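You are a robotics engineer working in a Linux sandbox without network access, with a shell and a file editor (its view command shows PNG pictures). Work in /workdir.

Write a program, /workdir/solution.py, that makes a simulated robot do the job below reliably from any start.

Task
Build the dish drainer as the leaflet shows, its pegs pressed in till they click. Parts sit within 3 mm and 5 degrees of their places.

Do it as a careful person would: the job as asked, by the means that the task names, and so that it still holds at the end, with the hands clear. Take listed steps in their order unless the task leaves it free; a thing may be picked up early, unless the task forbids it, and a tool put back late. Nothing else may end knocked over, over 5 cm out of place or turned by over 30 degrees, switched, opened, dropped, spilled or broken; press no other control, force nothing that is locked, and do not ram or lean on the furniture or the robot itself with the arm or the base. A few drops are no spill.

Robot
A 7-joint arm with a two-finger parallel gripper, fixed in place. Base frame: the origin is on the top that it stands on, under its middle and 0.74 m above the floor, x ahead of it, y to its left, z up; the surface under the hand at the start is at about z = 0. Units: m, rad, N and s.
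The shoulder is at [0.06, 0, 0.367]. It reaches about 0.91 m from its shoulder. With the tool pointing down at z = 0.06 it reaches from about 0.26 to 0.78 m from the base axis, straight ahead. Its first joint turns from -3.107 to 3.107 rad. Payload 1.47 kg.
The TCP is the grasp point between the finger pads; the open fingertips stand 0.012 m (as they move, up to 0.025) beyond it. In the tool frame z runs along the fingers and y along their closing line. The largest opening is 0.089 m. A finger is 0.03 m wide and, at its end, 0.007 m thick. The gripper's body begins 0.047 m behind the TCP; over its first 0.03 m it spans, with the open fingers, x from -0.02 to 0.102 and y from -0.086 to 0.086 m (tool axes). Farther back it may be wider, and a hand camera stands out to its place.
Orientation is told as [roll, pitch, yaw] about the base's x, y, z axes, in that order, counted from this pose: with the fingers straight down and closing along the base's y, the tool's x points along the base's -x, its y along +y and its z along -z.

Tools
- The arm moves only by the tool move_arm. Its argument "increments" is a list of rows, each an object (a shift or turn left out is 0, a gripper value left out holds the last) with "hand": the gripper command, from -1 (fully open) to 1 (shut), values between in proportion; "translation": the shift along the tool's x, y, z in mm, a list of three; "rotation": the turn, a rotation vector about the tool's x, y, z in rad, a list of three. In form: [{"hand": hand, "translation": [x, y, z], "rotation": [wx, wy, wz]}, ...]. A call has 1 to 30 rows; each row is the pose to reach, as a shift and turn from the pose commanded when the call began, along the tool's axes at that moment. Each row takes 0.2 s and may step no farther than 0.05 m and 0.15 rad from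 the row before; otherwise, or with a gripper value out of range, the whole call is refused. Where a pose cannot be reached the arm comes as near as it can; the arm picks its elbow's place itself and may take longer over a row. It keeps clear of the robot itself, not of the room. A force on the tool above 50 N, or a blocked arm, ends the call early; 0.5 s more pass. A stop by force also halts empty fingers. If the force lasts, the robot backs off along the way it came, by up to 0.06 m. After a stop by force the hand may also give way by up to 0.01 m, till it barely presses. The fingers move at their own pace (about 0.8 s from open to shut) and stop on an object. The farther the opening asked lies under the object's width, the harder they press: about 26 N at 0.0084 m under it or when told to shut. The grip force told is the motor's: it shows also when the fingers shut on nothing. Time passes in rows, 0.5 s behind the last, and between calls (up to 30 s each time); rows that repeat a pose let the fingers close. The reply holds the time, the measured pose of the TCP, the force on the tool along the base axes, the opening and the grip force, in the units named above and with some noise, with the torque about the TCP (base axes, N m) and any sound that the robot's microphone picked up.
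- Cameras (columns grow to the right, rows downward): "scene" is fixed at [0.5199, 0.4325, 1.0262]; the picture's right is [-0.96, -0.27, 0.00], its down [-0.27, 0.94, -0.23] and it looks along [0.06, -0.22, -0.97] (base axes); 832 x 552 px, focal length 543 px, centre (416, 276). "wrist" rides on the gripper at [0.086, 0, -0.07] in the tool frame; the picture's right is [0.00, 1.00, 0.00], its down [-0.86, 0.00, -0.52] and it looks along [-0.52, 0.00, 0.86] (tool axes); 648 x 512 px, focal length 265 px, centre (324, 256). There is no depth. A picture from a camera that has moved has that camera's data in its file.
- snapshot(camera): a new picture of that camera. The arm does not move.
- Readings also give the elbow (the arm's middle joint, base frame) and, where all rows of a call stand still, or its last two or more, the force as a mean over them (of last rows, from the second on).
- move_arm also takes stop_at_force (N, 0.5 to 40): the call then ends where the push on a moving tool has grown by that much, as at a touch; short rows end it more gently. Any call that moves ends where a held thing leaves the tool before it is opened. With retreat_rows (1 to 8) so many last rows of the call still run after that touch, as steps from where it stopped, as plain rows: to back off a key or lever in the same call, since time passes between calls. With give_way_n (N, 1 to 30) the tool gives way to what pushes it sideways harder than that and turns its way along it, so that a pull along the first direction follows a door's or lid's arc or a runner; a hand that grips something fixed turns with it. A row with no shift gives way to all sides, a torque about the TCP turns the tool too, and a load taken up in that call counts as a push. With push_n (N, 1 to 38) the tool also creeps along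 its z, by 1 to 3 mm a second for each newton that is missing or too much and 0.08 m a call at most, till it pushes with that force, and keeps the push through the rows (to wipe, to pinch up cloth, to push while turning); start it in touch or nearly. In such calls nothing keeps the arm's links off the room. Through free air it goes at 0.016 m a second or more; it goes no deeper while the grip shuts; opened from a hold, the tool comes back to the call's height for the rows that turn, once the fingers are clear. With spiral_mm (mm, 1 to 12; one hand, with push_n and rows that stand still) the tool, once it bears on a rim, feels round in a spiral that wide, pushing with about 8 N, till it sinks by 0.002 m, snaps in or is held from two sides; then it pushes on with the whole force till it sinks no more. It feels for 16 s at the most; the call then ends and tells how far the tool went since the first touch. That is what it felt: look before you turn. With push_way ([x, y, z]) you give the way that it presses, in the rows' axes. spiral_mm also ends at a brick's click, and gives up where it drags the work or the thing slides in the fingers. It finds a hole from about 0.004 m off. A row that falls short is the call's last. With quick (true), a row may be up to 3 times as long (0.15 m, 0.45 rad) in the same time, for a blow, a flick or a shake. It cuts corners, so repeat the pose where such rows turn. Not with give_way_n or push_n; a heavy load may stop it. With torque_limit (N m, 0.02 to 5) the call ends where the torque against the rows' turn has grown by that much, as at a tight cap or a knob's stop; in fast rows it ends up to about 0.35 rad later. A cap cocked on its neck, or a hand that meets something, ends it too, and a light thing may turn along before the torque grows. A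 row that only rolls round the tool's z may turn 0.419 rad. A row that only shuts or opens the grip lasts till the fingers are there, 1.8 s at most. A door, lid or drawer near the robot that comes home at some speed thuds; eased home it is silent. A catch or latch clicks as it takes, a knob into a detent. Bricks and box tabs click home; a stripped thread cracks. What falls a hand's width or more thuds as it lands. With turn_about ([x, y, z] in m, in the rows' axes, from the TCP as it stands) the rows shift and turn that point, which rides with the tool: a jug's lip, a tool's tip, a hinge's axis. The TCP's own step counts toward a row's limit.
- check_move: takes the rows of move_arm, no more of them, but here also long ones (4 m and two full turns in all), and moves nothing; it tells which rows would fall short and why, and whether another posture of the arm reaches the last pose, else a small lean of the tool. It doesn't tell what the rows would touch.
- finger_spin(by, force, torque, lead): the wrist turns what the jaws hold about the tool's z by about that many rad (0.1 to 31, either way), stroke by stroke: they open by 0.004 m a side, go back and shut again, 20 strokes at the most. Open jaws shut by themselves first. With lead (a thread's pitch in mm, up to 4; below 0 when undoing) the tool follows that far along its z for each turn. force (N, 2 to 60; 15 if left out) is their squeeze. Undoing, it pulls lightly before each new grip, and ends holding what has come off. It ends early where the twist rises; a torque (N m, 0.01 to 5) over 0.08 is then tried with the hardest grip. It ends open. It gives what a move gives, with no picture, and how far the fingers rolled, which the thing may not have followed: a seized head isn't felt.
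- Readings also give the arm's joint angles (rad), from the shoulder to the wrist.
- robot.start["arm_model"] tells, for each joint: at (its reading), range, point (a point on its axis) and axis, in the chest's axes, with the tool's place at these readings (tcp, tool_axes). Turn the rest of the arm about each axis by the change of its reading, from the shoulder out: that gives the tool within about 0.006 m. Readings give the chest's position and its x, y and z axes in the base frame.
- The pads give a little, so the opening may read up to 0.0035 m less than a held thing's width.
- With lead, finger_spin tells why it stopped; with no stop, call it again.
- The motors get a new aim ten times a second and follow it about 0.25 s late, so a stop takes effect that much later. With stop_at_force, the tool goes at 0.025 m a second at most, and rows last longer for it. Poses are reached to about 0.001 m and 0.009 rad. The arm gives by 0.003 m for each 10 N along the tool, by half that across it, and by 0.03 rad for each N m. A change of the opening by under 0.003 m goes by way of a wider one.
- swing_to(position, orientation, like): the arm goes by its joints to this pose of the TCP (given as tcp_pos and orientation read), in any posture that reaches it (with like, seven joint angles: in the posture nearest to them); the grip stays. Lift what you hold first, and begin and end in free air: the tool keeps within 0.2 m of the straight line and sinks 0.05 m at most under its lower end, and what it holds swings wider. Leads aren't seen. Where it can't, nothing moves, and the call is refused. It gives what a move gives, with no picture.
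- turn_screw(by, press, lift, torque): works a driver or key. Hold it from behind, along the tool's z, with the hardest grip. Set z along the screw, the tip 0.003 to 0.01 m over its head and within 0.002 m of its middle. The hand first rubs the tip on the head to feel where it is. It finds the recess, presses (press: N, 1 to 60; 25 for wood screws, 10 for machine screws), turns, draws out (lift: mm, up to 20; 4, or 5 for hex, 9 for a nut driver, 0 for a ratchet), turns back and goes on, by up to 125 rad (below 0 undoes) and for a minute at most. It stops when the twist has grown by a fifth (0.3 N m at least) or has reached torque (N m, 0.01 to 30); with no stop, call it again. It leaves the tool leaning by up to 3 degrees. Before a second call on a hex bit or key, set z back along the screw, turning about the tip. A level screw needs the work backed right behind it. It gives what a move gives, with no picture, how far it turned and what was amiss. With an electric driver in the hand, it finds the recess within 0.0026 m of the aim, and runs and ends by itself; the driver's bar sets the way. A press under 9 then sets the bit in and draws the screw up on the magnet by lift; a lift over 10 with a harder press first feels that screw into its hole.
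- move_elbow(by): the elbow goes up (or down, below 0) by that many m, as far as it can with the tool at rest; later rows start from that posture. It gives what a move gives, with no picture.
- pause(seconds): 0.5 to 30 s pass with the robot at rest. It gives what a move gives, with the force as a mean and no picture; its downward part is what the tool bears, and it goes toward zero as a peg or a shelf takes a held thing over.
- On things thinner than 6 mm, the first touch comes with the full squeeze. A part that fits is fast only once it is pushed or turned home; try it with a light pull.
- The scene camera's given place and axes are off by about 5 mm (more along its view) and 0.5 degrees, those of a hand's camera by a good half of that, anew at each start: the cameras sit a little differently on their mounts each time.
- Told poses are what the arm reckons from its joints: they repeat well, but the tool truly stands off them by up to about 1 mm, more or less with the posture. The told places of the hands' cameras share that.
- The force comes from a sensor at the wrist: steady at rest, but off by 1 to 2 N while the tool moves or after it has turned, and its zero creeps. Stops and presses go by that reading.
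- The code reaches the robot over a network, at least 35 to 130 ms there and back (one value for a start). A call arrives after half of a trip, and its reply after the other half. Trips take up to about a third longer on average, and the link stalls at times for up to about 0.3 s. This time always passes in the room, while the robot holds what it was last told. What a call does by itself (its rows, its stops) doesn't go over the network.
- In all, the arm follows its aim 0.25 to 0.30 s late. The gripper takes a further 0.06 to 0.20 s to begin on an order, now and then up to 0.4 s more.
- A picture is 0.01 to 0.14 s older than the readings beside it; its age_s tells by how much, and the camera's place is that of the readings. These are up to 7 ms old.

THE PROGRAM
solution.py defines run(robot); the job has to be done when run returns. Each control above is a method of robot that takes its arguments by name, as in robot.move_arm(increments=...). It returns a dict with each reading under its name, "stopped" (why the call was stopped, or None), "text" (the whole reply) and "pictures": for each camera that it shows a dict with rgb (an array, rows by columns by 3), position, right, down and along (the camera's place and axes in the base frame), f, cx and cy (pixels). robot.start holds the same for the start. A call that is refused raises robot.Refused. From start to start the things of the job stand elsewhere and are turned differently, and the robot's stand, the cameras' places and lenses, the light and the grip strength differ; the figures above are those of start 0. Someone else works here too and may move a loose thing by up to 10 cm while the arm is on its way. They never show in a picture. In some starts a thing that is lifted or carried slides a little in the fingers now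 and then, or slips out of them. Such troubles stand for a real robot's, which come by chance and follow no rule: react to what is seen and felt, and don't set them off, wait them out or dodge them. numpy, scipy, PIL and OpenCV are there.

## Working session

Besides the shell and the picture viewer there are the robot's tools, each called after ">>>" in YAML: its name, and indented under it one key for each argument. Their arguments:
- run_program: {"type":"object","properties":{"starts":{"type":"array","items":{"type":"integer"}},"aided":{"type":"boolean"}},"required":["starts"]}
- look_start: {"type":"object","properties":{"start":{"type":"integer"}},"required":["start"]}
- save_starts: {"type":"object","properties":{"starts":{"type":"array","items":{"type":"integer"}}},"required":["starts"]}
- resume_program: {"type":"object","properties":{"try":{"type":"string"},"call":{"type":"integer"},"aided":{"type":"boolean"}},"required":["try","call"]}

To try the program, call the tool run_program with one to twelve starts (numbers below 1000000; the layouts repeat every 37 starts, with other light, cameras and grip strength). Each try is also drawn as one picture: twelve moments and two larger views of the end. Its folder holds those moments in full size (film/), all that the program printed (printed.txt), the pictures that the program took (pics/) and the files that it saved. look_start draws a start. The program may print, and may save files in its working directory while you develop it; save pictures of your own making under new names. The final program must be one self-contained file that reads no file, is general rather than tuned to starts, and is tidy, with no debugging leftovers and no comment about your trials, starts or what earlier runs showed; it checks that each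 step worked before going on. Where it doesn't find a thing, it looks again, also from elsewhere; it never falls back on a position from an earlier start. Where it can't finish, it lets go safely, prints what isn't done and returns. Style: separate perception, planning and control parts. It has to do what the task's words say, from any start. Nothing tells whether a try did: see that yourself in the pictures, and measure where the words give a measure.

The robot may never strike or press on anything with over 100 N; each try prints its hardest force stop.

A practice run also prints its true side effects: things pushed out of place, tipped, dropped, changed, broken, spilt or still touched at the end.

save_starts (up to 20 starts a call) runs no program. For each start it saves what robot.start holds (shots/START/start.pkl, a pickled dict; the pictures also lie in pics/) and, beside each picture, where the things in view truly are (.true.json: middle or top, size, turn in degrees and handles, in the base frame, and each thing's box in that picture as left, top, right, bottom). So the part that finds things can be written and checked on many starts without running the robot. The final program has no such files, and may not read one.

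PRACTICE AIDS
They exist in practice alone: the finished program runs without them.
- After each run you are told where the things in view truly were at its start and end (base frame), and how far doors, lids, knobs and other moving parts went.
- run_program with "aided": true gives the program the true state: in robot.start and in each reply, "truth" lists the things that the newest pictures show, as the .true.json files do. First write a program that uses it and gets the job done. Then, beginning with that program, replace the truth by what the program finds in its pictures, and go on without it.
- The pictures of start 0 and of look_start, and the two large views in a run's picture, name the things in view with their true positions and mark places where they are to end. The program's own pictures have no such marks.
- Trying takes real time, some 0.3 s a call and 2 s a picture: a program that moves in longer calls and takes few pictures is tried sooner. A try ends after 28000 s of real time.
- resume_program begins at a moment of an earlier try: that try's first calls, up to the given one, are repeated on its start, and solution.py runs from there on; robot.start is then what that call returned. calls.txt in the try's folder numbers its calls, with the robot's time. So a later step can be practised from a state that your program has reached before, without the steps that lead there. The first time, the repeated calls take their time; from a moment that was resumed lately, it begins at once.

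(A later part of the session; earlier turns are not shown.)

```bash
cd /workdir; cat src/00* src/10_kit.py src/20_vision.py
```

```text
"""Builds the dish drainer: rails on their studs, fins in the slots, pot in its ring, pegs clicked home.

The file has five parts: geometry, the kit (shapes and seats of the parts), perception (fits
those shapes to pictures of the wrist camera), planning (grasps and paths) and control.
"""
import contextlib
import copy
import functools
import heapq
import itertools
import math

import cv2
import numpy as np
from scipy.spatial.transform import Rotation

# ======================================================================================
# Geometry: poses are 4 x 4 matrices, lengths are in m
# ======================================================================================

MM = 0.001
DEG = math.pi / 180
X, Y, Z = np.eye(3)
FINGERS_DOWN = np.diag([-1.0, 1.0, -1.0])


def unit(v):
    return v / np.maximum(np.linalg.norm(v, axis=-1, keepdims=True), 1e-12)


def turn(rotvec):
    return Rotation.from_rotvec(rotvec).as_matrix()


def rotvec_of(rotation):
    return Rotation.from_matrix(rotation).as_rotvec()


def turn_between(a, b):
    """The smallest rotation that takes direction a to direction b."""
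    axis = np.cross(a, b)
    return turn(unit(axis) * math.atan2(np.linalg.norm(axis), np.dot(a, b)))


def angle_between(a, b):
    return math.atan2(np.linalg.norm(np.cross(a, b)), np.dot(a, b))


def frame(position=(0, 0, 0), rotation=np.eye(3)):
    pose = np.eye(4)
    pose[:3, :3], pose[:3, 3] = rotation, position
    return pose


def squared_up(pose):
    """The pose with the rounding errors taken out of its rotation."""
    return frame(pose[:3, 3], Rotation.from_matrix(pose[:3, :3]).as_matrix())


def inverse(pose):
    return frame(-pose[:3, :3].T @ pose[:3, 3], pose[:3, :3].T)


def apply(pose, points):
    return np.asarray(points) @ pose[:3, :3].T + pose[:3, 3]


def shifted(pose, offset):
    return frame(pose[:3, 3] + offset, pose[:3, :3])


def turned(pose, rotation, pivot):
    return frame(pivot + rotation @ (pose[:3, 3] - pivot), rotation @ pose[:3, :3])


def box(x, y, z):
    """A box as its lower and upper corner, from three ranges in mm."""
    return np.sort(np.array([x, y, z], float), axis=1).T * MM


def box_distance(boxes, points):
    """Signed distance of each point from the nearest box."""
    out = np.maximum(boxes[:, None, 0] - points, points - boxes[:, None, 1])
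    return (np.linalg.norm(np.maximum(out, 0), axis=2) + np.minimum(out.max(axis=2), 0)).min(axis=0)


def box_corners(boxes):
    return np.array([corner for low, high in boxes for corner in itertools.product(*zip(low, high))])


def box_skin(boxes, spacing):
    """Points on the surfaces of boxes."""
    skins = []
    for low, high in boxes:
        counts = np.ceil((high - low) / spacing).astype(int)
        index = np.indices(counts + 1).reshape(3, -1).T
        index = index[((index == 0) | (index == counts)).any(axis=1)]
        skins.append(low + index / counts * (high - low))
    return np.concatenate(skins)


def boxes_block(boxes, eye, points, shrink):
    """Tells for each point whether a box, made smaller by shrink, stands between it and the eye."""
    span = points - eye
    span = np.where(np.abs(span) < 1e-9, 1e-9, span)
    low = (boxes[:, None, 0] + shrink - eye) / span
    high = (boxes[:, None, 1] - shrink - eye) / span
    enter, leave = np.minimum(low, high).max(axis=2), np.maximum(low, high).min(axis=2)
    return ((enter < leave) & (enter < 1) & (leave > 0)).any(axis=0)


# ======================================================================================
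# The kit: shapes (given in mm, z up as assembled) and where each part belongs on the base
# ======================================================================================

EDGE_SPACING = 4.0


def edge_rows(points, along, face_a, face_b, radius=0.0):
    """Edge samples: place, direction, the normals of the two faces, radius of a round side."""
    columns = [np.broadcast_to(c, points.shape) for c in (points * MM, along, face_a, face_b)]
    return np.column_stack(columns + [np.full(len(points), radius * MM)])


def line_edge(start, end, face_a, face_b, radius=0.0):
    start, end = np.array(start, float), np.array(end, float)
    count = round(np.linalg.norm(end - start) / EDGE_SPACING)
    share = (np.arange(count)[:, None] + 0.5) / max(count, 1)
    return edge_rows(start + share * (end - start), unit(end - start), face_a, face_b, radius)


def circle_edge(x, y, z, radius, face=Z, wall=False):
    """A circle on a face; with wall it also shows from the side, as the rim of a cylinder."""
    count = max(12, round(2 * math.pi * radius / EDGE_SPACING))
    angles = np.arange(count) * 2 * math.pi / count
    out = np.column_stack([np.cos(angles), np.sin(angles), np.zeros(count)])
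    return edge_rows(np.array([x, y, z]) + radius * out, np.cross(Z, out), face, out if wall else face)


def round_sides(x, y, low, high, radius):
    """The two outlines of an upright cylinder, which move round it with the eye."""
    return np.vstack([line_edge((x, y, low), (x, y, high), 0 * Z, 0 * Z, r) for r in (radius, -radius)])


def prism_edges(outline, u, v, low, high):
    """Edges of an anticlockwise outline in the plane (u, v), drawn out along u x v."""
    w = np.cross(u, v)
    corners = np.array(outline, float) @ np.array([u, v])
    ahead = np.roll(corners, -1, axis=0)
    walls = np.cross(unit(ahead - corners), w)
    rows = []
    for i, (start, end) in enumerate(zip(corners, ahead)):
        rows += [line_edge(start + h * w, end + h * w, side * w, walls[i]) for h, side in ((low, -1), (high, 1))]
        if np.cross(walls[i - 1], walls[i]) @ w > 0.5:
            rows.append(line_edge(start + low * w, start + high * w, walls[i - 1], walls[i]))
    return np.vstack(rows)


def arc(x, y, radius, first, last):
    steps = max(2, round(radius * abs(last - first) * DEG / EDGE_SPACING))
    return [(x + radius * math.cos(a), y + radius * math.sin(a)) for a in np.linspace(first, last, steps + 1) * DEG]


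def round_boxes(x, y, low, high, radius):
    """Three crossed boxes that fill a cylinder."""
    return [box((x - a * radius, x + a * radius), (y - b * radius, y + b * radius), (low, high))
            for a, b in ((0.96, 0.3), (0.71, 0.71), (0.3, 0.96))]


class Shape:
    """What a thing looks like (edges, coloured spots) and what room it takes (boxes).

    The first spot is the one that searches go by; rests are the ways in which it can lie;
    small boxes can be bumped into but hide nothing.
    """

    def __init__(self, name, boxes, edges=(), spots=(), symmetry=1, rests=(), small=()):
        self.name, self.symmetry = name, symmetry
        self.boxes = np.array(boxes)
        self.skin = box_skin([*boxes, *small], 5 * MM)
        self.bounds = np.array([[self.skin.min(axis=0), self.skin.max(axis=0)]])
        self.middle = self.bounds[0].mean(axis=0)
        self.edges = np.vstack(edges) if len(edges) else None
        self.spots = np.array([spot[1:] for spot in spots], float).reshape(-1, 3) * MM
        self.colours = np.array([spot[0] for spot in spots], int)
        self.rests = [turn(rotvec) for rotvec in rests]


TEAL, WOOD, WHITE = range(3)
ROUND = 0
UPRIGHT = 0 * Z

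BOARD_THICKNESS = 8 * MM
BOARD_SPAN = (-115 * MM, 165 * MM)
BASE_THICKNESS = 15
SOCKETS = [(x, 74) for x in (116, 58, 0, -58, -116)]
SOCKET_HEIGHT = 16
RING = (-110, -40)
RING_HEIGHT = 10
RAIL_ROWS = (-71, 9)
RAIL_MIDDLE = 40
STUD_OFFSET = 92
STUD_HEIGHT = 12
SLOTS = (-68, -34, 0, 34, 68)
SLOT_FLOOR = 12


def base_shape():
    outline = [point for quarter, (x, y) in enumerate(((1, 1), (-1, 1), (-1, -1), (1, -1)))
               for point in arc(148.6 * x, 98.7 * y, 3, 90 * quarter, 90 * quarter + 90)]
    edges = [prism_edges(outline, X, Y, -BASE_THICKNESS, -1.2), circle_edge(*RING, RING_HEIGHT, 33.9),
             circle_edge(*RING, RING_HEIGHT - 2, 29.6)]
    boxes = [box((-152, 152), (-102, 102), (-BASE_THICKNESS, -0.6))]
    for x, y in SOCKETS:
        edges += [circle_edge(x, y, SOCKET_HEIGHT, 11.9), circle_edge(x, y, SOCKET_HEIGHT - 1.3, 7.3)]
        boxes += round_boxes(x, y, -2, SOCKET_HEIGHT - 1.3, 12)
    small = [box((x - 3, x + 3), (y - 3, y + 3), (0, RING_HEIGHT)) for x, y in arc(*RING, 32, 0, 360)[::2]]
    small += [box((x - 4, x + 4), (y - 4, y + 4), (0, STUD_HEIGHT)) for y in RAIL_ROWS
              for x in (RAIL_MIDDLE - STUD_OFFSET, RAIL_MIDDLE + STUD_OFFSET)]
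    spots = [(WHITE, x, y, 0) for x in (0, -70, 70, -140, 140) for y in (0, -45, 45, -93, 95)]
    return Shape("base", boxes, edges, spots, rests=[UPRIGHT], small=small)


def rail_shape():
    outline = [(-104, 0), (104, 0), (104, 12), (82.8, 12), (82.8, 28)]
    for x in SLOTS[::-1]:
        outline += [(x + 5, 28), (x + 3.2, 26.2), (x + 3.2, 12), (x - 3.2, 12), (x - 3.2, 26.2), (x - 5, 28)]
    outline += [(-82.8, 28), (-82.8, 12), (-104, 12)]
    edges = [prism_edges(outline, X, Z, -11, 11)]
    edges += [circle_edge(x, 0, z, 4.4, face) for x in (-STUD_OFFSET, STUD_OFFSET) for z, face in ((12, Z), (0, -Z))]
    walls = [-82.8] + [x + side for x in SLOTS for side in (-3.4, 3.4)] + [82.8]
    boxes = [box((-104, 104), (-11, 11), (0, 12))] + [box(walls[i:i + 2], (-11, 11), (10, 28)) for i in range(0, 12, 2)]
    spots = [(WOOD, x, 0, 7) for x in (0, -51, 51, -100, 100)] + [(WOOD, x, 0, 21) for x in (-77, -51, -17, 17, 51, 77)]
    return Shape("rail", boxes, edges, spots, 2, [UPRIGHT, X * 90 * DEG, X * 180 * DEG])


def fin_shape():
    outline = [(-62, 0), (-28.3, 0), (-28.3, -5), (-25.3, -8), (25.3, -8), (28.3, -5), (28.3, 0), (62, 0)]
    outline += arc(46, 53.5, 16, 0, 90) + arc(-32, 39.5, 30, 90, 180)
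    boxes = [box((-3, 3), span, heights) for span, heights in
             (((-62, 62), (0, 44)), ((-54, 60), (0, 60)), ((-37, 49), (0, 69.5)), ((-28, 28), (-8, 2)))]
    spots = [(TEAL, 0, y, z) for y in (0, -23, 25, -46, 51) for z in (42, 22, 60)]
    return Shape("fin", boxes, [prism_edges(outline, Y, Z, -2.9, 2.9)], spots, 1, [UPRIGHT, Y * 90 * DEG, -Y * 90 * DEG])


def pot_shape():
    edges = [circle_edge(0, 0, 95, 29, wall=True), circle_edge(0, 0, 95, 26), circle_edge(0, 0, 0, 29, -Z, wall=True),
             round_sides(0, 0, 0, 95, 29)]
    spots = [(TEAL, x, y, z) for x, y in ((0, 0), (22, 0), (0, 22), (-22, 0), (0, -22)) for z in (48, 15, 82)]
    return Shape("pot", round_boxes(0, 0, 0, 95, 29), edges, spots, ROUND, [UPRIGHT, X * 90 * DEG])


def peg_shape():
    edges = [round_sides(0, 0, 2, 75, 6.9), round_sides(0, 0, 75, 88, 7.8), circle_edge(0, 0, 92, 3.9, wall=True),
             circle_edge(0, 0, 88, 7.8, wall=True), circle_edge(0, 0, 75, 7.8, -Z, wall=True),
             circle_edge(0, 0, 1, 6.5, -Z, wall=True)]
    spots = [(TEAL, 0, 0, z) for z in (84, 86, 88)] + [(WOOD, 0, 0, z) for z in (25, 52)]
    boxes = round_boxes(0, 0, 0, 75, 7) + round_boxes(0, 0, 75, 90, 7.8)
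    return Shape("peg", boxes, edges, spots, ROUND, [UPRIGHT, X * 90 * DEG])


BASE, RAIL, FIN, POT, PEG = base_shape(), rail_shape(), fin_shape(), pot_shape(), peg_shape()


COMB_HEIGHT = 15
COMB = Shape("comb", [box((-13, 13), (side * 33, side * 51), (-9, COMB_HEIGHT)) for side in (-1, 1)])
PEG_HOLDER = Shape("peg holder", round_boxes(0, 0, 0, 14, 12))
HOLDERS = {FIN: COMB, PEG: PEG_HOLDER}
STEPS = {RAIL: 2, FIN: 5, POT: 1, PEG: 5}


class Seat:
    """A part's place in the base's frame; entry is how far above it the part first meets its guide."""

    def __init__(self, shape, place, entry, rotation=np.eye(3)):
        self.shape, self.pose, self.entry = shape, frame(np.array(place) * MM, rotation), entry * MM


SEATS = ([Seat(RAIL, (RAIL_MIDDLE, y, 0), STUD_HEIGHT) for y in RAIL_ROWS]
         + [Seat(FIN, (RAIL_MIDDLE + x, sum(RAIL_ROWS) / 2, SLOT_FLOOR), 16) for x in SLOTS]
         + [Seat(POT, (*RING, 0), RING_HEIGHT)]
         + [Seat(PEG, (x, y, 0.5), SOCKET_HEIGHT) for x, y in SOCKETS])


def on_board(shape, x, y, rotation):
    """A place on the bare board beside the base, for a part that is turned in a given way."""
    middle, lowest = rotation @ shape.middle / MM, (shape.skin @ rotation[2]).min() / MM
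    return Seat(shape, (x - middle[0], y - middle[1], -BASE_THICKNESS - lowest), 0, rotation)


def on_comb(slot, tilt, face):
    """A fin lying across a slot of the comb with its top edge towards the base, the other edge raised by tilt."""
    inward = slot[:3, 0] * -np.sign(slot[:3, 0] @ slot[:3, 3])
    top = inward * math.cos(tilt) - Z * math.sin(tilt)
    normal = face * (Z * math.cos(tilt) + inward * math.sin(tilt))
    rotation = np.column_stack([normal, np.cross(top, normal), top])
    place = slot[:3, 3] - rotation @ FIN.middle * [1, 1, 0] + Z * (COMB_HEIGHT * MM - (FIN.skin @ rotation[2]).min())
    return Seat(FIN, place / MM, 0, rotation)


# Places on the board for a part that no single grip takes to its seat, best first.
# A rail is left leaning past its balance, so that it settles on the next of its sides.
STOPOVERS = {
    RAIL: [on_board(RAIL, x, 135, turn(X * tilt * DEG)) for tilt in (35, 130, 90) for x in (60, 140)],
    FIN: [on_board(FIN, x, 145, turn(Z * spin * DEG) @ turn(Y * roll * DEG))
          for x in (200, 140) for spin in (90, -90) for roll in (90, -90)],
    POT: [on_board(POT, 190, 138, rotation) for rotation in (np.eye(3), turn(-Y * 90 * DEG))],
    PEG: [on_board(PEG, 190, 138, turn(-Y * 90 * DEG))]}


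class Body:
    """A shape at a pose in the robot's base frame."""

    def __init__(self, shape, pose):
        self.shape, self.pose = shape, pose

    @property
    def middle(self):
        return apply(self.pose, self.shape.middle)

    def skin(self):
        return apply(self.pose, self.shape.skin)

    def distance(self, points):
        return box_distance(self.shape.boxes, apply(inverse(self.pose), points))

    def hides(self, eye, points, shrink):
        back = inverse(self.pose)
        eye, points = apply(back, eye), apply(back, points)
        hidden = boxes_block(self.shape.bounds, eye, points, min(shrink, 0))
        if hidden.any():
            hidden[hidden] = boxes_block(self.shape.boxes, eye, points[hidden], shrink)
        return hidden

    def overlaps(self, other):
        return (other.distance(self.skin()) < 0.5 * MM).mean() > 0.25


def nearest_twin(shape, pose, like):
    """Of the poses in which a shape looks just as in this one, the one turned most like another."""
    own = pose[:3, :3].T @ like[:3, :3]
    spin = math.atan2(own[1, 0] - own[0, 1], own[0, 0] + own[1, 1])
    if shape.symmetry != ROUND:
        sector = 2 * math.pi / shape.symmetry
        spin = round(spin / sector) * sector
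    return pose @ frame(rotation=turn(Z * spin))


def misfit(body, pose):
    """How far a body is off a pose: the shift of its middle in that pose's axes, and the angle."""
    off = inverse(nearest_twin(body.shape, pose, body.pose)) @ body.pose
    shift = pose[:3, :3].T @ (body.middle - apply(pose, body.shape.middle))
    return shift, np.linalg.norm(rotvec_of(off[:3, :3]))


# ======================================================================================
# Perception
# ======================================================================================

DIRECTIONS = 8


class View:
    """One picture of the wrist camera, with the maps that the searches and fits read."""

    def __init__(self, picture, tool, opening, mount):
        axes = np.column_stack([picture[key] for key in ("right", "down", "along")])
        self.told = frame(picture["position"], Rotation.from_matrix(axes).as_matrix())
        self.tool, self.mount = tool, mount
        self.f = float(picture["f"])
        self.centre = np.array([picture["cx"], picture["cy"]], float) - 0.5
        rgb = cv2.GaussianBlur(np.asarray(picture["rgb"], np.float32), (0, 0), 0.7)
        self.size = np.array(rgb.shape[1::-1])
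        self.tensor = self._edge_tensor(rgb)
        self.free = self._beside(tool, finger_boxes(opening) + [box((-25, 25), (-57, 57), (-65, -44.5))])
        self._colours = self._colour_maps(rgb.reshape(-1, 3))

    @property
    def pose(self):
        return self.told @ self.mount.error

    def project(self, points):
        """Pixels of points in the base frame, and the same points in the camera's frame."""
        local = apply(inverse(self.pose), points)
        return self.pixels(local), local

    def pixels(self, local):
        return local[..., :2] * (self.f / np.maximum(local[..., 2:], 0.005)) + self.centre

    def cells(self, pixels):
        """Flat indices of pixels into the maps; those outside land on the border, which isn't free."""
        u = np.clip(pixels[..., 0] + 0.5, 0, self.size[0] - 1).astype(np.int32)
        v = np.clip(pixels[..., 1] + 0.5, 0, self.size[1] - 1).astype(np.int32)
        return v * self.size[0] + u

    def colour(self, which, cells):
        """How much the cells look teal, wooden or white, from 0 to 1."""
        return self._colours[which, cells] / np.float32(255)

    def nearness(self, direction, cells):
        """How near the cells are to an edge that runs in one of several directions, from 0 to 1."""
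        return self._nearness[direction, cells] / np.float32(255)

    @staticmethod
    def _edge_tensor(rgb):
        dx = cv2.Scharr(rgb, cv2.CV_32F, 1, 0) / 32
        dy = cv2.Scharr(rgb, cv2.CV_32F, 0, 1) / 32
        level = cv2.GaussianBlur(rgb.mean(axis=2), (0, 0), 4) + 25
        return np.dstack([(dx * dx - dy * dy).mean(axis=2), 2 * (dx * dy).mean(axis=2), level])

    def _colour_maps(self, rgb):
        """The colours are judged with the camera's cast taken out."""
        red, green, blue = (rgb / colour_cast(rgb[self.free][::7])).T
        teal = ramp((green - red) / (green + red + 20), 0.045, 0.13)
        wood = ramp((red - blue) / (red + blue + 20), 0.10, 0.19) * ramp(red - green, 0, 5)
        white = ramp(green / np.percentile(green, 97), 0.55, 0.75) * (1 - np.maximum(teal, wood))
        return (np.array([teal, wood, white]) * 255).astype(np.uint8)

    def _nearness(self):
        maps = []
        for angle in np.arange(DIRECTIONS) * 2 * math.pi / DIRECTIONS:
            across = -self.tensor[..., 0] * math.cos(angle) - self.tensor[..., 1] * math.sin(angle)
            aligned = ramp(across / (np.hypot(self.tensor[..., 0], self.tensor[..., 1]) + 1e-6), 0.6, 0.9)
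            strength = edge_weight(np.sqrt(np.maximum(across, 0)) / self.tensor[..., 2]) * aligned
            spread = cv2.GaussianBlur(cv2.dilate(strength, np.ones((3, 3), np.uint8)), (0, 0), 1.5)
            maps.append((spread.ravel() * 255).astype(np.uint8))
        return np.array(maps)

    def _beside(self, pose, boxes):
        """Tells for each cell whether it lies clear of the border and of these boxes."""
        free = np.zeros(self.size[::-1], np.uint8)
        free[3:-3, 3:-3] = 1
        for part in boxes:
            pixels, _ = self.project(apply(pose, box_corners([part])))
            cv2.fillConvexPoly(free, cv2.convexHull(np.clip(pixels, -4000, 4000).astype(np.int32)), 0)
        return cv2.erode(free, np.ones((5, 5), np.uint8)).ravel().astype(bool)

    def without(self, bodies):
        """The same view with some bodies blanked out, so that they draw no guesses to themselves."""
        view = copy.copy(self)
        for body in bodies:
            if self.project(body.middle)[1][2] > 0.1:
                view.free = view.free & self._beside(body.pose, body.shape.boxes)
        return view

    def edges_across(self, pixels, normals, reach, keep=3):
        """The strongest edges within reach along each normal: offsets in pixels, and weights."""
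        steps = np.arange(-reach - 1, reach + 1.1, 0.5)
        where = (pixels[:, None] + steps[:, None] * normals[:, None]).astype(np.float32)
        tensor = cv2.remap(self.tensor, where[..., 0], where[..., 1], cv2.INTER_CUBIC, borderMode=cv2.BORDER_REPLICATE)
        nx, ny = normals[:, :1], normals[:, 1:]
        slope = np.sqrt(np.maximum(tensor[..., 0] * (nx * nx - ny * ny) + tensor[..., 1] * 2 * nx * ny, 0))
        before, here, after = slope[:, :-2], slope[:, 1:-1], slope[:, 2:]
        peak = (here > before) & (here >= after) & self.free[self.cells(where[:, 1:-1])]
        weight = np.where(peak, edge_weight(here / tensor[:, 1:-1, 2]), 0)
        offset = steps[1:-1] + 0.25 * (after - before) / np.maximum(2 * here - before - after, 1e-6)
        best = np.argsort(-weight, axis=1)[:, :keep]
        weight = np.take_along_axis(weight, best, 1)
        return np.where(weight > 0, np.take_along_axis(offset, best, 1), 0), weight


def ramp(values, low, high):
    return np.clip((values - low) / (high - low), 0, 1)


def colour_cast(pixels):
    """The colour that grey things have in a picture, narrowed down from the roughly grey pixels."""
    pixels = pixels[(pixels.max(axis=1) > 50) & (pixels.max(axis=1) < 200)]
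    cast = np.ones(3)
    for tolerance in (0.3, 0.16, 0.12):
        neutral = pixels / cast
        greys = np.vstack([pixels[np.ptp(neutral, axis=1) < tolerance * neutral.max(axis=1)], np.tile(cast, (50, 1))])
        cast = np.median(greys / greys[:, 1:2], axis=0)
    return cast.astype(np.float32)


def edge_weight(contrast):
    """From 0 for grain and texture to 1 for a clear edge."""
    return contrast ** 3 / (contrast ** 3 + 0.03 ** 3)


class Mount:
    """How the wrist camera truly sits, relative to its told place."""

    def __init__(self):
        self.error = np.eye(4)


def outline_samples(shape, eyes, rows=slice(None)):
    """Edge points of a shape as seen from eyes (in its own frame), and whether they face them."""
    edges = shape.edges[rows]
    points, along, face_a, face_b, radius = edges[:, 0:3], edges[:, 3:6], edges[:, 6:9], edges[:, 9:12], edges[:, 12:]
    sight = eyes[..., None, :] - points
    facing = ((sight * face_a).sum(axis=-1) >= 0) | ((sight * face_b).sum(axis=-1) >= 0)
    if radius.any():
        side = np.cross(along, sight)
        sine = np.clip(radius / (np.linalg.norm(side, axis=-1, keepdims=True) + 1e-9), -1, 1)
        points = points + radius * (np.sqrt(1 - sine ** 2) * unit(side) + sine * np.cross(unit(side), along))
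        facing = facing & (np.abs(sine[..., 0]) < 0.9)
    return np.broadcast_to(points, sight.shape), along, facing


class Trace:
    """The edges of a body that show in a view, paired with the picture's edges near them."""

    def __init__(self, body, view, others, reach):
        self.body, self.view = body, view
        eye = view.pose[:3, 3]
        points, along, facing = outline_samples(body.shape, apply(inverse(body.pose), eye))
        world = apply(body.pose, points)
        pixels, local = view.project(world)
        step = view.project(apply(body.pose, points + along * MM))[0] - pixels
        length = np.linalg.norm(step, axis=1)
        shows = facing & view.free[view.cells(pixels)] & (local[:, 2] > 0.02) & (length * local[:, 2] > 0.15 * MM * view.f)
        index = np.flatnonzero(shows)
        for blocker, shrink in [(body, 0.8 * MM)] + [(other, -0.5 * MM) for other in others]:
            index = index[~blocker.hides(eye, world[index], shrink)]
        self.points, self.pixels = points[index], pixels[index]
        self.normals = unit(step[index]) @ np.array([[0.0, 1.0], [-1.0, 0.0]])
        self.share = np.minimum(length[index] * EDGE_SPACING / 5, 1)
        self.offsets, self.weights = np.zeros((2, 0, 1))
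        if len(index):
            self.offsets, self.weights = view.edges_across(self.pixels, self.normals, reach)

    def support(self, blur=0.9):
        """How much of the outline lies on edges of the picture, and how much of it shows."""
        on_edge = (self.weights * np.exp(-0.5 * (self.offsets / blur) ** 2)).max(axis=1)
        return on_edge @ self.share, self.share.sum()

    def equations(self, blur):
        """Misses in pixels, their weights and their slopes by a shift and turn of body and camera."""
        view, camera = self.view, self.view.pose
        world = apply(self.body.pose, self.points)
        pixels, local = view.project(world)
        misses = ((pixels - self.pixels) * self.normals).sum(axis=1)[:, None] - self.offsets
        belief = self.weights * np.exp(-0.5 * (misses / blur) ** 2)
        belief /= belief.sum(axis=1, keepdims=True) + 0.25
        weight = belief.sum(axis=1)
        miss = (belief * misses).sum(axis=1) / np.maximum(weight, 1e-12)
        depth = local[:, 2:]
        slope = np.hstack([self.normals, -(self.normals * local[:, :2] / depth).sum(axis=1, keepdims=True)]) * view.f / depth
        push = slope @ camera[:3, :3].T
        by_body = np.hstack([push, np.cross(world - self.body.middle, push)])
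        return miss, weight * self.share, by_body, -np.hstack([slope, np.cross(local, slope)])


def freedom(shift, swing, axes=np.eye(3)):
    """How far a body may be from its guess: spreads in mm along and in degrees about the axes."""
    basis = np.zeros((6, 6))
    basis[:3, :3] = axes * np.multiply(shift, MM)
    basis[3:, 3:] = axes * np.multiply(swing, DEG)
    return basis


def fit(body, views, others, leeway, reach=6, mount=None):
    """Moves the body (and the camera's mount, if given) till its edges lie on those of the views."""
    basis = np.zeros((12, 12))
    basis[:6, :6] = leeway
    if mount:
        basis[6:, 6:] = freedom(3, 0.35)
    guess, pivot, state = body.pose, body.middle, np.zeros(12)
    seat = mount.error if mount else None
    blurs = [0.8, 0.8]
    while blurs[0] < reach / 2.5:
        blurs.insert(0, blurs[0] * 1.7)
    for blur in blurs:
        traces = [Trace(body, view, others, math.ceil(2.5 * blur)) for view in views]
        for _ in range(4):
            normal, right = np.eye(12), -state
            for trace in traces:
                miss, weight, by_body, by_camera = trace.equations(blur)
                slopes = np.hstack([by_body, by_camera]) @ basis
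                weighted = slopes.T * (weight / (1 + blur ** 2))
                normal, right = normal + weighted @ slopes, right - weighted @ miss
            state = state + np.linalg.solve(normal, right)
            change = basis @ state
            body.pose = shifted(turned(guess, turn(change[3:6]), pivot), change[:3])
            if mount:
                mount.error = seat @ frame(change[6:9], turn(change[9:]))


def edge_support(body, views, others):
    """The share of the body's visible outline that lies on edges of the pictures."""
    found, shown = np.sum([Trace(body, view, others, 3).support() for view in views], axis=0)
    return found / (shown + 5)
```

```bash
cd /workdir; cat src/15_hand.py src/25_search.py src/28_scene.py
```

```text
FULL_OPENING = 0.0888


def fingertip_reach(opening):
    """How far the fingertips stand beyond the TCP; they swing forward as they close."""
    return math.sqrt(0.055 ** 2 - (opening / 2 - 0.009) ** 2) - 0.030


def finger_boxes(opening):
    """Pads, fingers and links in the tool frame."""
    half, tip = opening / 2 / MM, fingertip_reach(opening) / MM
    boxes = []
    for side in (-1, 1):
        boxes += [box((-16, 16), (side * half, side * (half + 7.5)), (tip - 11, tip)),
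                  box((-16, 16), (side * half, side * (half + 12.5)), (tip - 45, tip - 10)),
                  box((-14, 14), (side * (half + 2), side * (half + 22)), (tip - 58, tip - 40)),
                  box((-9, 9), (side * (half + 2), side * (half + 36)), (-47, tip - 54)),
                  box((-9, 9), (side * half, side * (54 + 0.72 * half)), (-60, -37))]
    return boxes


HOUSING = [box((-23, 23), (-55, 55), (-65, -47)), box((-38, 38), (-55, 55), (-160, -62)),
           box((-56, -30), (-19, 19), (-126, -87)), box((76, 112), (-16, 16), (-104, -64)),
           box((30, 105), (-14, 14), (-150, -90))]
WRIST = [box((-48, 48), (-48, 48), (-300, -160))]


def colour_support(body, views, others):
    """The share of the body's visible spots that have the colour they should."""
    spots, found, shown = apply(body.pose, body.shape.spots), 0, 0
    for view in views:
        cells = view.cells(view.project(spots)[0])
        shows = view.free[cells]
        for other in others:
            shows = shows & ~other.hides(view.pose[:3, 3], spots, 0)
        found, shown = found + view.colour(body.shape.colours, cells) @ shows, shown + shows.sum()
    return (found + 0.7) / (shown + 1)


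def likeness(body, views, others):
    return edge_support(body, views, others) * colour_support(body, views, others)


class Guesses:
    """Many poses of one shape, scored together against pictures."""

    def __init__(self, shape, places, rotations):
        self.shape, self.places, self.rotations = shape, places, rotations

    def take(self, index):
        return Guesses(self.shape, self.places[index], self.rotations[index])

    def best(self, scores, count):
        return self.take(np.argsort(-scores)[:count])

    def body(self, i):
        return Body(self.shape, frame(self.places[i] - self.rotations[i] @ self.shape.spots[0], self.rotations[i]))

    def _seen_from(self, view, points):
        """Batches of the guesses that lie in a view: indices, rotations and origins in its frame."""
        pixels, places = view.project(self.places)
        inside = (np.abs(pixels - view.centre) < view.size * 0.56).all(axis=1) & (places[:, 2] < 0.55)
        batch = 40000 // points
        inside = np.flatnonzero(inside)
        for index in (inside[i:i + batch] for i in range(0, len(inside), batch)):
            rotations = view.pose[:3, :3].T @ self.rotations[index]
            yield index, rotations.transpose(0, 2, 1), places[index] - rotations @ self.shape.spots[0]

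    def colour_scores(self, views):
        found, shown = np.zeros((2, len(self.places)))
        for view in views:
            for index, back, origins in self._seen_from(view, len(self.shape.spots)):
                cells = view.cells(view.pixels(self.shape.spots @ back + origins[:, None]))
                found[index] += (view.colour(self.shape.colours, cells) * view.free[cells]).sum(axis=1)
                shown[index] += view.free[cells].sum(axis=1)
        return found / (shown + 0.1 * len(self.shape.spots))

    def edge_scores(self, views, samples):
        rows = np.linspace(0, len(self.shape.edges) - 1, min(samples, len(self.shape.edges))).astype(int)
        found, shown = np.zeros((2, len(self.places)))
        for view in views:
            for index, back, origins in self._seen_from(view, len(rows)):
                points, along, facing = outline_samples(self.shape, -(back @ origins[..., None])[..., 0], rows)
                local, along = points @ back + origins[:, None], along @ back
                run = along[..., :2] * local[..., 2:] - local[..., :2] * along[..., 2:]
                way = np.rint(np.arctan2(run[..., 1], run[..., 0]) * DIRECTIONS / math.pi).astype(int) % DIRECTIONS
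                cells = view.cells(view.pixels(local))
                shows = facing & view.free[cells]
                found[index] += (view.nearness(way, cells) * shows).sum(axis=1)
                shown[index] += shows.sum(axis=1)
        return found / (shown + 0.25 * len(rows))

    def scores(self, views, samples):
        return self.colour_scores(views) * self.edge_scores(views, samples)

    def leaders(self, scores, count, spacing=12 * MM):
        """The best guesses that differ clearly from each other."""
        chosen, left = [], np.argsort(-scores)
        spots = self.places[:, None] + (self.shape.spots - self.shape.spots[0]) @ self.rotations.transpose(0, 2, 1)
        while len(left) and len(chosen) < count:
            chosen.append(left[0])
            apart = np.linalg.norm(spots[left, :, None] - spots[left[0]], axis=3).min(axis=2).max(axis=1)
            left = left[apart > spacing]
        return self.take(np.array(chosen, int))

    def varied(self, tries, scale, random):
        """Each guess, followed by small random changes of it."""
        many = self.take(np.repeat(np.arange(len(self.places)), tries))
        changes = random.normal(size=(len(many.places), 6)) * scale
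        changes[::tries] = 0
        return Guesses(self.shape, many.places + changes[:, :3] * 2.5 * MM, turn(changes[:, 3:] * 4 * DEG) @ many.rotations)

    def polished(self, views, random, rounds=(1.0, 0.7, 0.4), tries=60):
        """Each guess moved to the best of many small random changes, several times over."""
        now = self
        for scale in rounds if len(self.places) else ():
            many = now.varied(tries, scale, random)
            now = many.take(many.scores(views, 60).reshape(-1, tries).argmax(axis=1) + np.arange(len(now.places)) * tries)
        return now


def coloured_places(points, colour, views, known):
    """The points that have a colour in the pictures and that no known body accounts for."""
    for body in known:
        near = np.flatnonzero(np.linalg.norm(points - body.middle, axis=1) < 0.2)
        points = np.delete(points, near[body.distance(points[near]) < 1.5 * MM], axis=0)
    right, wrong = np.zeros((2, len(points)))
    for view in views:
        cells = view.cells(view.project(points)[0])
        right += view.colour(colour, cells) * view.free[cells]
        wrong += (1 - view.colour(colour, cells)) * view.free[cells]
    keep = np.flatnonzero((right > 0.7) & (right > 0.4 * wrong))
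    points, right, wrong = points[keep], *np.zeros((2, len(keep)))
    for view in views:
        cells = view.cells(view.project(points)[0])
        shows = view.free[cells]
        for body in known:
            index = np.flatnonzero(shows)
            shows[index] = ~body.hides(view.pose[:3, 3], points[index], 0)
        right += view.colour(colour, cells) * shows
        wrong += (1 - view.colour(colour, cells)) * shows
    return points[(right > 0.7) & (right > 2.5 * wrong)]


def near_edges(points, views):
    """The points that show near clear edges, as those inside a thing do and those of a bare top don't."""
    near, shown = np.zeros((2, len(points)))
    for view in views:
        contrast = np.sqrt(np.hypot(view.tensor[..., 0], view.tensor[..., 1])) / view.tensor[..., 2]
        busy = cv2.dilate(ramp(contrast, 0.05, 0.09), np.ones((17, 17), np.uint8)).ravel()
        cells = view.cells(view.project(points)[0])
        near, shown = near + busy[cells] * view.free[cells], shown + view.free[cells]
    return points[near > 0.75 * shown]


def work_area(spacing):
    """A level grid over all that lies within the arm's reach."""
    grid = np.mgrid[0.1:0.97:spacing, -0.6:0.6:spacing, 0:1].reshape(3, -1).T
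    return grid[np.linalg.norm(grid, axis=1) < 0.97]


def resting_guesses(shape, rest, level, views, known):
    """Poses of a shape that lies on a level in one of its steady ways."""
    height = level - ((shape.skin - shape.spots[0]) @ rest[2]).min()
    places = work_area(10 * MM if shape is BASE else 4 * MM) + height * Z
    places = coloured_places(places, shape.colours[0], views, known)
    if shape.colours[0] == WOOD:
        places = near_edges(places, views)
    span = 360 if shape.symmetry == 1 or rest[2, 2] ** 2 < 0.5 else 180 if shape.symmetry == 2 else 1
    rotations = turn(np.outer(np.arange(0, span, 5) * DEG, Z)) @ rest
    return Guesses(shape, np.repeat(places, len(rotations), axis=0), np.tile(rotations, (len(places), 1, 1)))


def strewn_guesses(shape, level, views, known, random):
    """Poses of a shape that may lean on anything: random ones, bred over several rounds."""
    places = np.concatenate([coloured_places(work_area(6 * MM) + (level + height) * Z, shape.colours[0], views, known)
                             for height in np.arange(3, 125, 7) * MM])
    if shape.colours[0] == WOOD:
        places = near_edges(places, views)
    count = min(120000, 1000 * len(places))
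    if not count:
        return Guesses(shape, places, np.zeros((0, 3, 3)))
    rests = np.array(shape.rests)[random.integers(len(shape.rests), size=count)]
    tilts = random.normal(size=(count, 3)) * random.choice([10, 25, 70], size=(count, 1)) * DEG
    rotations = turn(np.outer(random.uniform(0, 2 * math.pi, count), Z)) @ turn(tilts) @ rests
    guesses = Guesses(shape, places[random.integers(len(places), size=count)], rotations)
    guesses = guesses.best(guesses.colour_scores(views), 12000)
    for scale, keep in ((2.5, 1500), (1.8, 600), (1.2, 200)):
        guesses = guesses.best(guesses.scores(views, 40), keep).varied(12000 // keep, scale, random)
    return guesses


def shortlist(guesses, views, count):
    """Narrows many guesses down to a few, with ever more thorough scores."""
    colour = guesses.colour_scores(views)
    guesses = guesses.best(colour, min(40000, (colour > 0.55).sum()))
    guesses = guesses.best(guesses.scores(views, 24), 5000)
    scores = guesses.scores(views, 100)
    return guesses.leaders(scores, count)


def refit(body, views, others, leeway, random):
    """Fits a body that may be some way off its guess, and tells how well it then matches."""
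    changes = random.normal(size=(600, 6)) @ leeway.T * 1.5
    rotations = turn(changes[:, 3:]) @ body.pose[:3, :3]
    places = body.middle + changes[:, :3] + rotations @ (body.shape.spots[0] - body.shape.middle)
    guesses = Guesses(body.shape, places, rotations)
    guesses = guesses.leaders(guesses.scores(views, 120), 3, 4 * MM)
    trials = [Body(body.shape, body.pose)] + [guesses.body(i) for i in range(len(guesses.places))]
    scores = []
    for trial in trials:
        fit(trial, views, others, leeway, 5)
        scores.append(likeness(trial, views, others))
    best = int(np.argmax(scores + np.eye(len(trials))[0] * 0.05))
    body.pose = trials[best].pose
    return scores[best]


def refit_held(part, view, others, random):
    """Fits a part in the hand. It may have slid down between the pads, out to their tips, and swung about their line."""
    axes = view.tool[:3, :3]
    downward = unit(axes[:, 1] * axes[2, 1] - Z)
    if part.shape is FIN and abs(part.pose[:3, 0] @ axes[:, 1]) > 0.9:
        rough = slide_by_width(part, view, others, downward)
        part.pose = shifted(part.pose, slide_by_rim(part, view, downward, rough) * downward)
        return fit(part, [view], others, freedom((0.7, 0.6, 0.5), (1.5, 0.5, 0.5), axes))
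    leeway, slides = freedom((2, 0.6, 3), (0.8, 4, 0.8), axes), possible_slides(part, view.tool, downward)
    trials = [Body(part.shape, shifted(part.pose, slide * downward)) for slide in slides]
    scores = [refit(trial, [view], others, leeway, random) for trial in trials]
    if max(scores) < Scene.CLEAR:
        guesses = shortlist(swung_guesses(part, view.tool, slides[-1] * downward, random), [view], 6).polished([view], random)
        trials += [guesses.body(i) for i in range(len(guesses.places))]
        scores += [refit(trial, [view], others, leeway * 2, random) for trial in trials[len(scores):]]
    if max(scores) > Scene.LIKELY:
        best = np.argmax(scores - np.array([np.linalg.norm(trial.middle - part.middle) for trial in trials]) / 0.4)
        part.pose = nearest_twin(part.shape, trials[best].pose, part.pose)


def swung_guesses(part, tool, longest_slide, random, count=20000):
    """Poses of a held part that has slid, and swung about the pads' line as it does when it catches on something."""
    pivot = apply(tool, Z * (fingertip_reach(0) - 10 * MM))
    shifts = random.random((count, 1)) * longest_slide + (random.normal(size=(count, 3)) * [6, 1, 3] * MM) @ tool[:3, :3].T
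    swings = turn((random.normal(size=(count, 3)) * [2, 28, 2] * DEG) @ tool[:3, :3].T)
    arms = apply(part.pose, part.shape.spots[0]) + shifts - pivot
    return Guesses(part.shape, pivot + (swings @ arms[..., None])[..., 0], swings @ part.pose[:3, :3])


def possible_slides(part, tool, downward):
    """Slides of a held part, in even steps, that leave some of it between the pads."""
    slides = np.arange(0, 45, 6) * MM
    points = apply(inverse(tool), part.skin() + slides[:, None, None] * downward)
    between_pads = (np.abs(points[..., 0]) < 15 * MM) & (points[..., 2] < fingertip_reach(0) + 2 * MM)
    return slides[:max(2, between_pads.any(axis=1).sum())]


def slide_by_width(fin, view, others, downward):
    """Roughly how far a fin that is seen edge on has slid: the farther off, the thinner it looks."""
    closing, trial = view.tool[:3, 1], Body(FIN, fin.pose)
    axes = np.column_stack([np.cross(closing, downward), closing, downward])
    for _ in range(2):
        fit(trial, [view], others, freedom((1.5, 0.6, 15), (1.5, 0.5, 0.5), axes), 4)
    return max(0.0, (trial.middle - fin.middle) @ downward - 3 * MM)


def slide_by_rim(fin, view, downward, rough):
    """The same more exactly: the rim shows between the fingers, out to where the teal ends or an edge cuts it."""
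    slides = rough + np.arange(12, -7, -0.5) * MM
    rim = apply(fin.pose, FIN.edges[:, :3] * [0, 1, 1])
    pixels = view.project(rim + slides[:, None, None] * downward)[0]
    ends = pixels[np.arange(len(slides)), pixels[..., 1].argmax(axis=1)]
    cells = view.cells(ends[:, None] + np.array([[-1, 0], [0, 0], [1, 0]]))
    teal, tensor = view.colour(TEAL, cells).mean(axis=1), view.tensor.reshape(-1, 3)[cells].mean(axis=1)
    on_rim = np.convolve(teal, np.ones(7) / 7)[:len(teal)] > 0.6
    over = np.flatnonzero(on_rim & (teal < 0.4) | (-tensor[:, 0] > (0.1 * tensor[:, 2]) ** 2))
    return slides[over[0]] - 1 * MM if len(over) else rough


def flipped(body, axis):
    """The body turned half round one of its own axes."""
    return Body(body.shape, body.pose @ turned(np.eye(4), turn(axis * math.pi), body.shape.middle))


def lookalikes(body):
    """Poses that share most of their edges with this one."""
    def moved(original, *shifts):
        return [Body(body.shape, original.pose @ frame(shift * MM)) for shift in shifts]

    if body.shape is FIN:
        return (moved(body, -20 * Y, -9 * Y, 9 * Y, 20 * Y, -5 * X, 5 * X) + [flipped(body, X), flipped(body, Y)]
                + moved(flipped(body, Z), -20 * Y, -9 * Y, 0 * Y, 9 * Y, 20 * Y))
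    if body.shape is RAIL:
        rolls = [(90, 14), (180, 14), (270, 14), (180, 6)]
        return moved(body, -34 * X, 34 * X) + [Body(RAIL, body.pose @ turned(np.eye(4), turn(X * roll * DEG), Z * height * MM))
                                               for roll, height in rolls]
    return [flipped(body, X)] if body.shape is POT else []


def near_misses(body):
    """Poses that differ from this one only at the ends: a fin the wrong way round, a rail off by a slot."""
    return [flipped(body, Z)] if body.shape is FIN else lookalikes(body)[:2] if body.shape is RAIL else []


class Scene:
    """All that the robot knows of the work place."""

    PLAIN, CLEAR, SURE, LIKELY = 0.66, 0.58, 0.5, 0.36
    LOOSE = freedom(3, 4)

    def __init__(self):
        self.mount = Mount()
        self.random = np.random.default_rng(0)
        self.base = None
        self.parts, self.holders = [], []

    @property
    def level(self):
        """The height of the board under the base."""
        return self.base.pose[2, 3] - BASE_THICKNESS * MM

    @property
    def table(self):
        return self.level - BOARD_THICKNESS

    def over_board(self, place):
        return BOARD_SPAN[0] < apply(inverse(self.base.pose), place)[1] < BOARD_SPAN[1]

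    def others(self, body=None):
        return [other for other in [self.base, *self.parts, *self.holders] if other is not body]

    def obstacles(self, body=None):
        return np.concatenate([other.skin() for other in self.others(body)])

    def seat_pose(self, seat):
        return self.base.pose @ seat.pose

    def sits_in(self, part, seat, shift=2.6 * MM, angle=4.2 * DEG):
        """No part can sink below its seat, so what a fit tells of that counts only half."""
        off, tilt = misfit(part, self.seat_pose(seat))
        off[2] = max(off[2], off[2] / 2)
        return part.shape is seat.shape and np.linalg.norm(off) < shift and tilt < angle

    def open_seats(self, shape):
        return [seat for seat in SEATS if seat.shape is shape and not any(self.sits_in(p, seat) for p in self.parts)]

    def loose_parts(self, shape):
        return [part for part in self.parts if part.shape is shape and not any(self.sits_in(part, s) for s in SEATS)]

    def missing(self, shape):
        return STEPS[shape] - sum(part.shape is shape for part in self.parts)

    def stopovers(self, shape):
        """Where a part can be left to be gripped anew, best first. On top of the comb, a finger gets under a fin."""
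        slots = [inverse(self.base.pose) @ holder.pose for holder in self.holders if holder.shape is COMB and shape is FIN]
        slots.sort(key=lambda slot: np.linalg.norm(slot[:2, 3]))
        across = [on_comb(slot, tilt * DEG, face) for slot in slots[1:3][::-1] for tilt in (0, 9, 16) for face in (-1, 1)]
        return across + STOPOVERS[shape]

    def search_base(self, views):
        """The base, wherever it stands in the views, or None."""
        guesses = shortlist(resting_guesses(BASE, np.eye(3), BOARD_THICKNESS, views, []), views, 6)
        bodies = [guesses.body(i) for i in range(len(guesses.places))]
        for body in bodies:
            fit(body, views, [], freedom((10, 10, 5), (0, 0, 5)), 12)
        bodies += [Body(BASE, body.pose @ frame(rotation=turn(Z * math.pi))) for body in bodies]
        scores = [likeness(body, views, []) for body in bodies]
        return bodies[int(np.argmax(scores))] if scores and max(scores) > (self.LIKELY if self.parts else self.SURE) else None

    def calibrate(self, views):
        """Fits the base and the camera's mount together, to views from several sides."""
        for reach in (14, 3):
            fit(self.base, views, self.others(self.base), freedom((5, 5, 5), (0, 0, 2)), reach, self.mount)
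        return likeness(self.base, views, self.others(self.base)) > self.SURE

    def follow_board(self, views, held=None):
        """Finds the base in fresh views. Its board is loose, and all that stands on it goes along.

        The base is judged by its edges alone, as the arm's shadow may lie on it.
        """
        def refitted(pose, leeway):
            base, change = Body(BASE, pose), pose @ inverse(self.base.pose)
            others = [body if body is held else Body(body.shape, change @ body.pose) for body in self.others(self.base)]
            refit(base, views, others, leeway, self.random)
            return edge_support(base, views, others), base.pose

        near, far = freedom((1.5, 1.5, 0.5), (0, 0, 0.25)), freedom((7, 7, 0.5), (0, 0, 1))
        options = [refitted(self.base.pose, near)]
        if options[0][0] < self.SURE:
            starts = [shifted(self.base.pose, np.array([x, y, 0]) * MM) for x in (0, -22, 22, -44, 44) for y in (0, -22, 22)]
            starts += [base.pose for base in [self.search_base(views)]
                       if base and np.linalg.norm(base.middle - self.base.middle) < 0.13]
            options += [refitted(refitted(pose, far)[1], near) for pose in starts]
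        score, pose = max(options, key=lambda option: option[0] + 0.15 * (option is options[0]))
        if score < self.LIKELY:
            return False
        change = pose @ inverse(self.base.pose)
        for body in self.others(held):
            body.pose = squared_up(change @ body.pose)
        return True

    def recheck(self, views, least):
        """Refits the known parts to fresh views; takes out those that match less well than that, and returns them."""
        doubtful = []
        for part in list(self.parts):
            fit(part, views, self.others(part), self.LOOSE, 4)
            if self.settle(part, views, near_misses) < least:
                self.parts.remove(part)
                doubtful.append(part)
        return doubtful

    def confirm(self, part, views, leeway):
        """Refits a part to close views; tells whether it shows about where it is thought to be."""
        known, before = self.others(part), part.pose
        score = refit(part, views, known, leeway, self.random)
        part.pose = nearest_twin(part.shape, part.pose, before)
        if np.linalg.norm(misfit(part, before)[0]) > 5 * MM:
            return False
        return score > max([self.LIKELY] + [likeness(rival, views, known) - 0.03 for rival in near_misses(part)])

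    def is_sunk(self, body):
        """Whether a pose is impossible, as it reaches well into the base or the table."""
        skin = body.skin()
        in_slab = box_distance(BASE.boxes[:1], apply(inverse(self.base.pose), skin)) < -5 * MM
        return (in_slab | (skin[:, 2] < self.table - 6 * MM)).mean() > 0.02

    def settle(self, part, views, rivals):
        """Moves a part on to rival poses while they match better, favouring those that stand upright; tells its match."""
        known = self.others(part)
        for _ in range(4):
            trials = rivals(part)
            for trial in trials:
                fit(trial, views, known, self.LOOSE, 4)
            trials = [part] + [trial for trial in trials if not self.is_sunk(trial)]
            scores = [likeness(trial, views, known) for trial in trials]
            best = np.argmax([score + 0.06 * trial.pose[2, 2] + 0.02 * (trial is part) for score, trial in zip(scores, trials)])
            part.pose, score = trials[best].pose, scores[best]
            if best == 0:
                break
        if 1 * DEG < angle_between(part.pose[:3, 2], Z) < 25 * DEG:
            top = apply(part.pose, Z * part.shape.bounds[0, 1, 2])
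            upright = Body(part.shape, turned(part.pose, turn_between(part.pose[:3, 2], Z), top))
            fit(upright, views, known, freedom(3, (0.2, 0.2, 2)), 4)
            if likeness(upright, views, known) > score - 0.04:
                part.pose = upright.pose
        return score

    def _adopt(self, bodies, views, least=SURE):
        """Takes the best matches among the bodies as parts, those in front before those they hide."""
        found = []
        while bodies and self.missing(bodies[0].shape):
            known = self.others()
            for body in bodies:
                if not found or np.linalg.norm(body.middle - found[-1].middle) < 0.06:
                    fit(body, views, known, self.LOOSE, 5)
            bodies = [body for body in bodies if not self.is_sunk(body) and not any(map(body.overlaps, self.parts))]
            scores = [likeness(body, views, known) for body in bodies]
            if not bodies or max(scores) < least:
                break
            found.append(bodies.pop(int(np.argmax(scores))))
            self.parts.append(found[-1])
        for part in found:
            self.settle(part, views, lookalikes)

    def _candidates(self, guesses, views):
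        guesses = shortlist(guesses, views, self.missing(guesses.shape) * 2 + 4).polished(views, self.random)
        return [guesses.body(i) for i in range(len(guesses.places))]

    def _resting(self, shape, rests, levels, views):
        return [body for level, rest in itertools.product(levels, rests)
                for body in self._candidates(resting_guesses(shape, rest, level, views, self.others()), views)]

    def _strewn(self, shape, views):
        bodies = self._candidates(strewn_guesses(shape, self.table, views, self.others(), self.random), views)
        return bodies + [flipped(body, axis) for body in bodies[:3] for axis in (X, Y, Z) if shape is FIN]

    def find_parts(self, views, doubtful=(), least=SURE):
        """Searches for missing parts: in their seats and upright on the board first, then however they may lie,
        and last of all where they were."""
        shapes = (PEG, POT, FIN, RAIL)
        for shape in filter(self.missing, shapes):
            self._adopt([Body(shape, self.seat_pose(seat)) for seat in self.open_seats(shape)], views)
        for shape in filter(self.missing, shapes):
            self._adopt(self._resting(shape, [np.eye(3)], [self.level], views), views)
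        for shape in filter(self.missing, shapes):
            bodies = self._resting(shape, shape.rests, (self.level, self.table, self.base.pose[2, 3]), views)
            for bar in (self.PLAIN, self.CLEAR, least):
                self._adopt(bodies, views, bar)
                if self.missing(shape) and bar > least:
                    bodies += self._strewn(shape, [view.without(self.parts) for view in views] if bar == self.PLAIN else views)
        for part in doubtful:
            self._adopt([part], views, self.LIKELY)

    def note_holders(self):
        """Fins and pegs that stand upright on the board stand in holders, which stay when they go."""
        for part in self.parts:
            if part.shape in HOLDERS and part.pose[2, 2] > 0.98 and part.skin()[:, 2].min() < self.level + 5 * MM:
                if not any(np.linalg.norm(holder.pose[:3, 3] - part.pose[:3, 3]) < 12 * MM for holder in self.holders):
                    self.holders.append(Body(HOLDERS[part.shape], part.pose))
```

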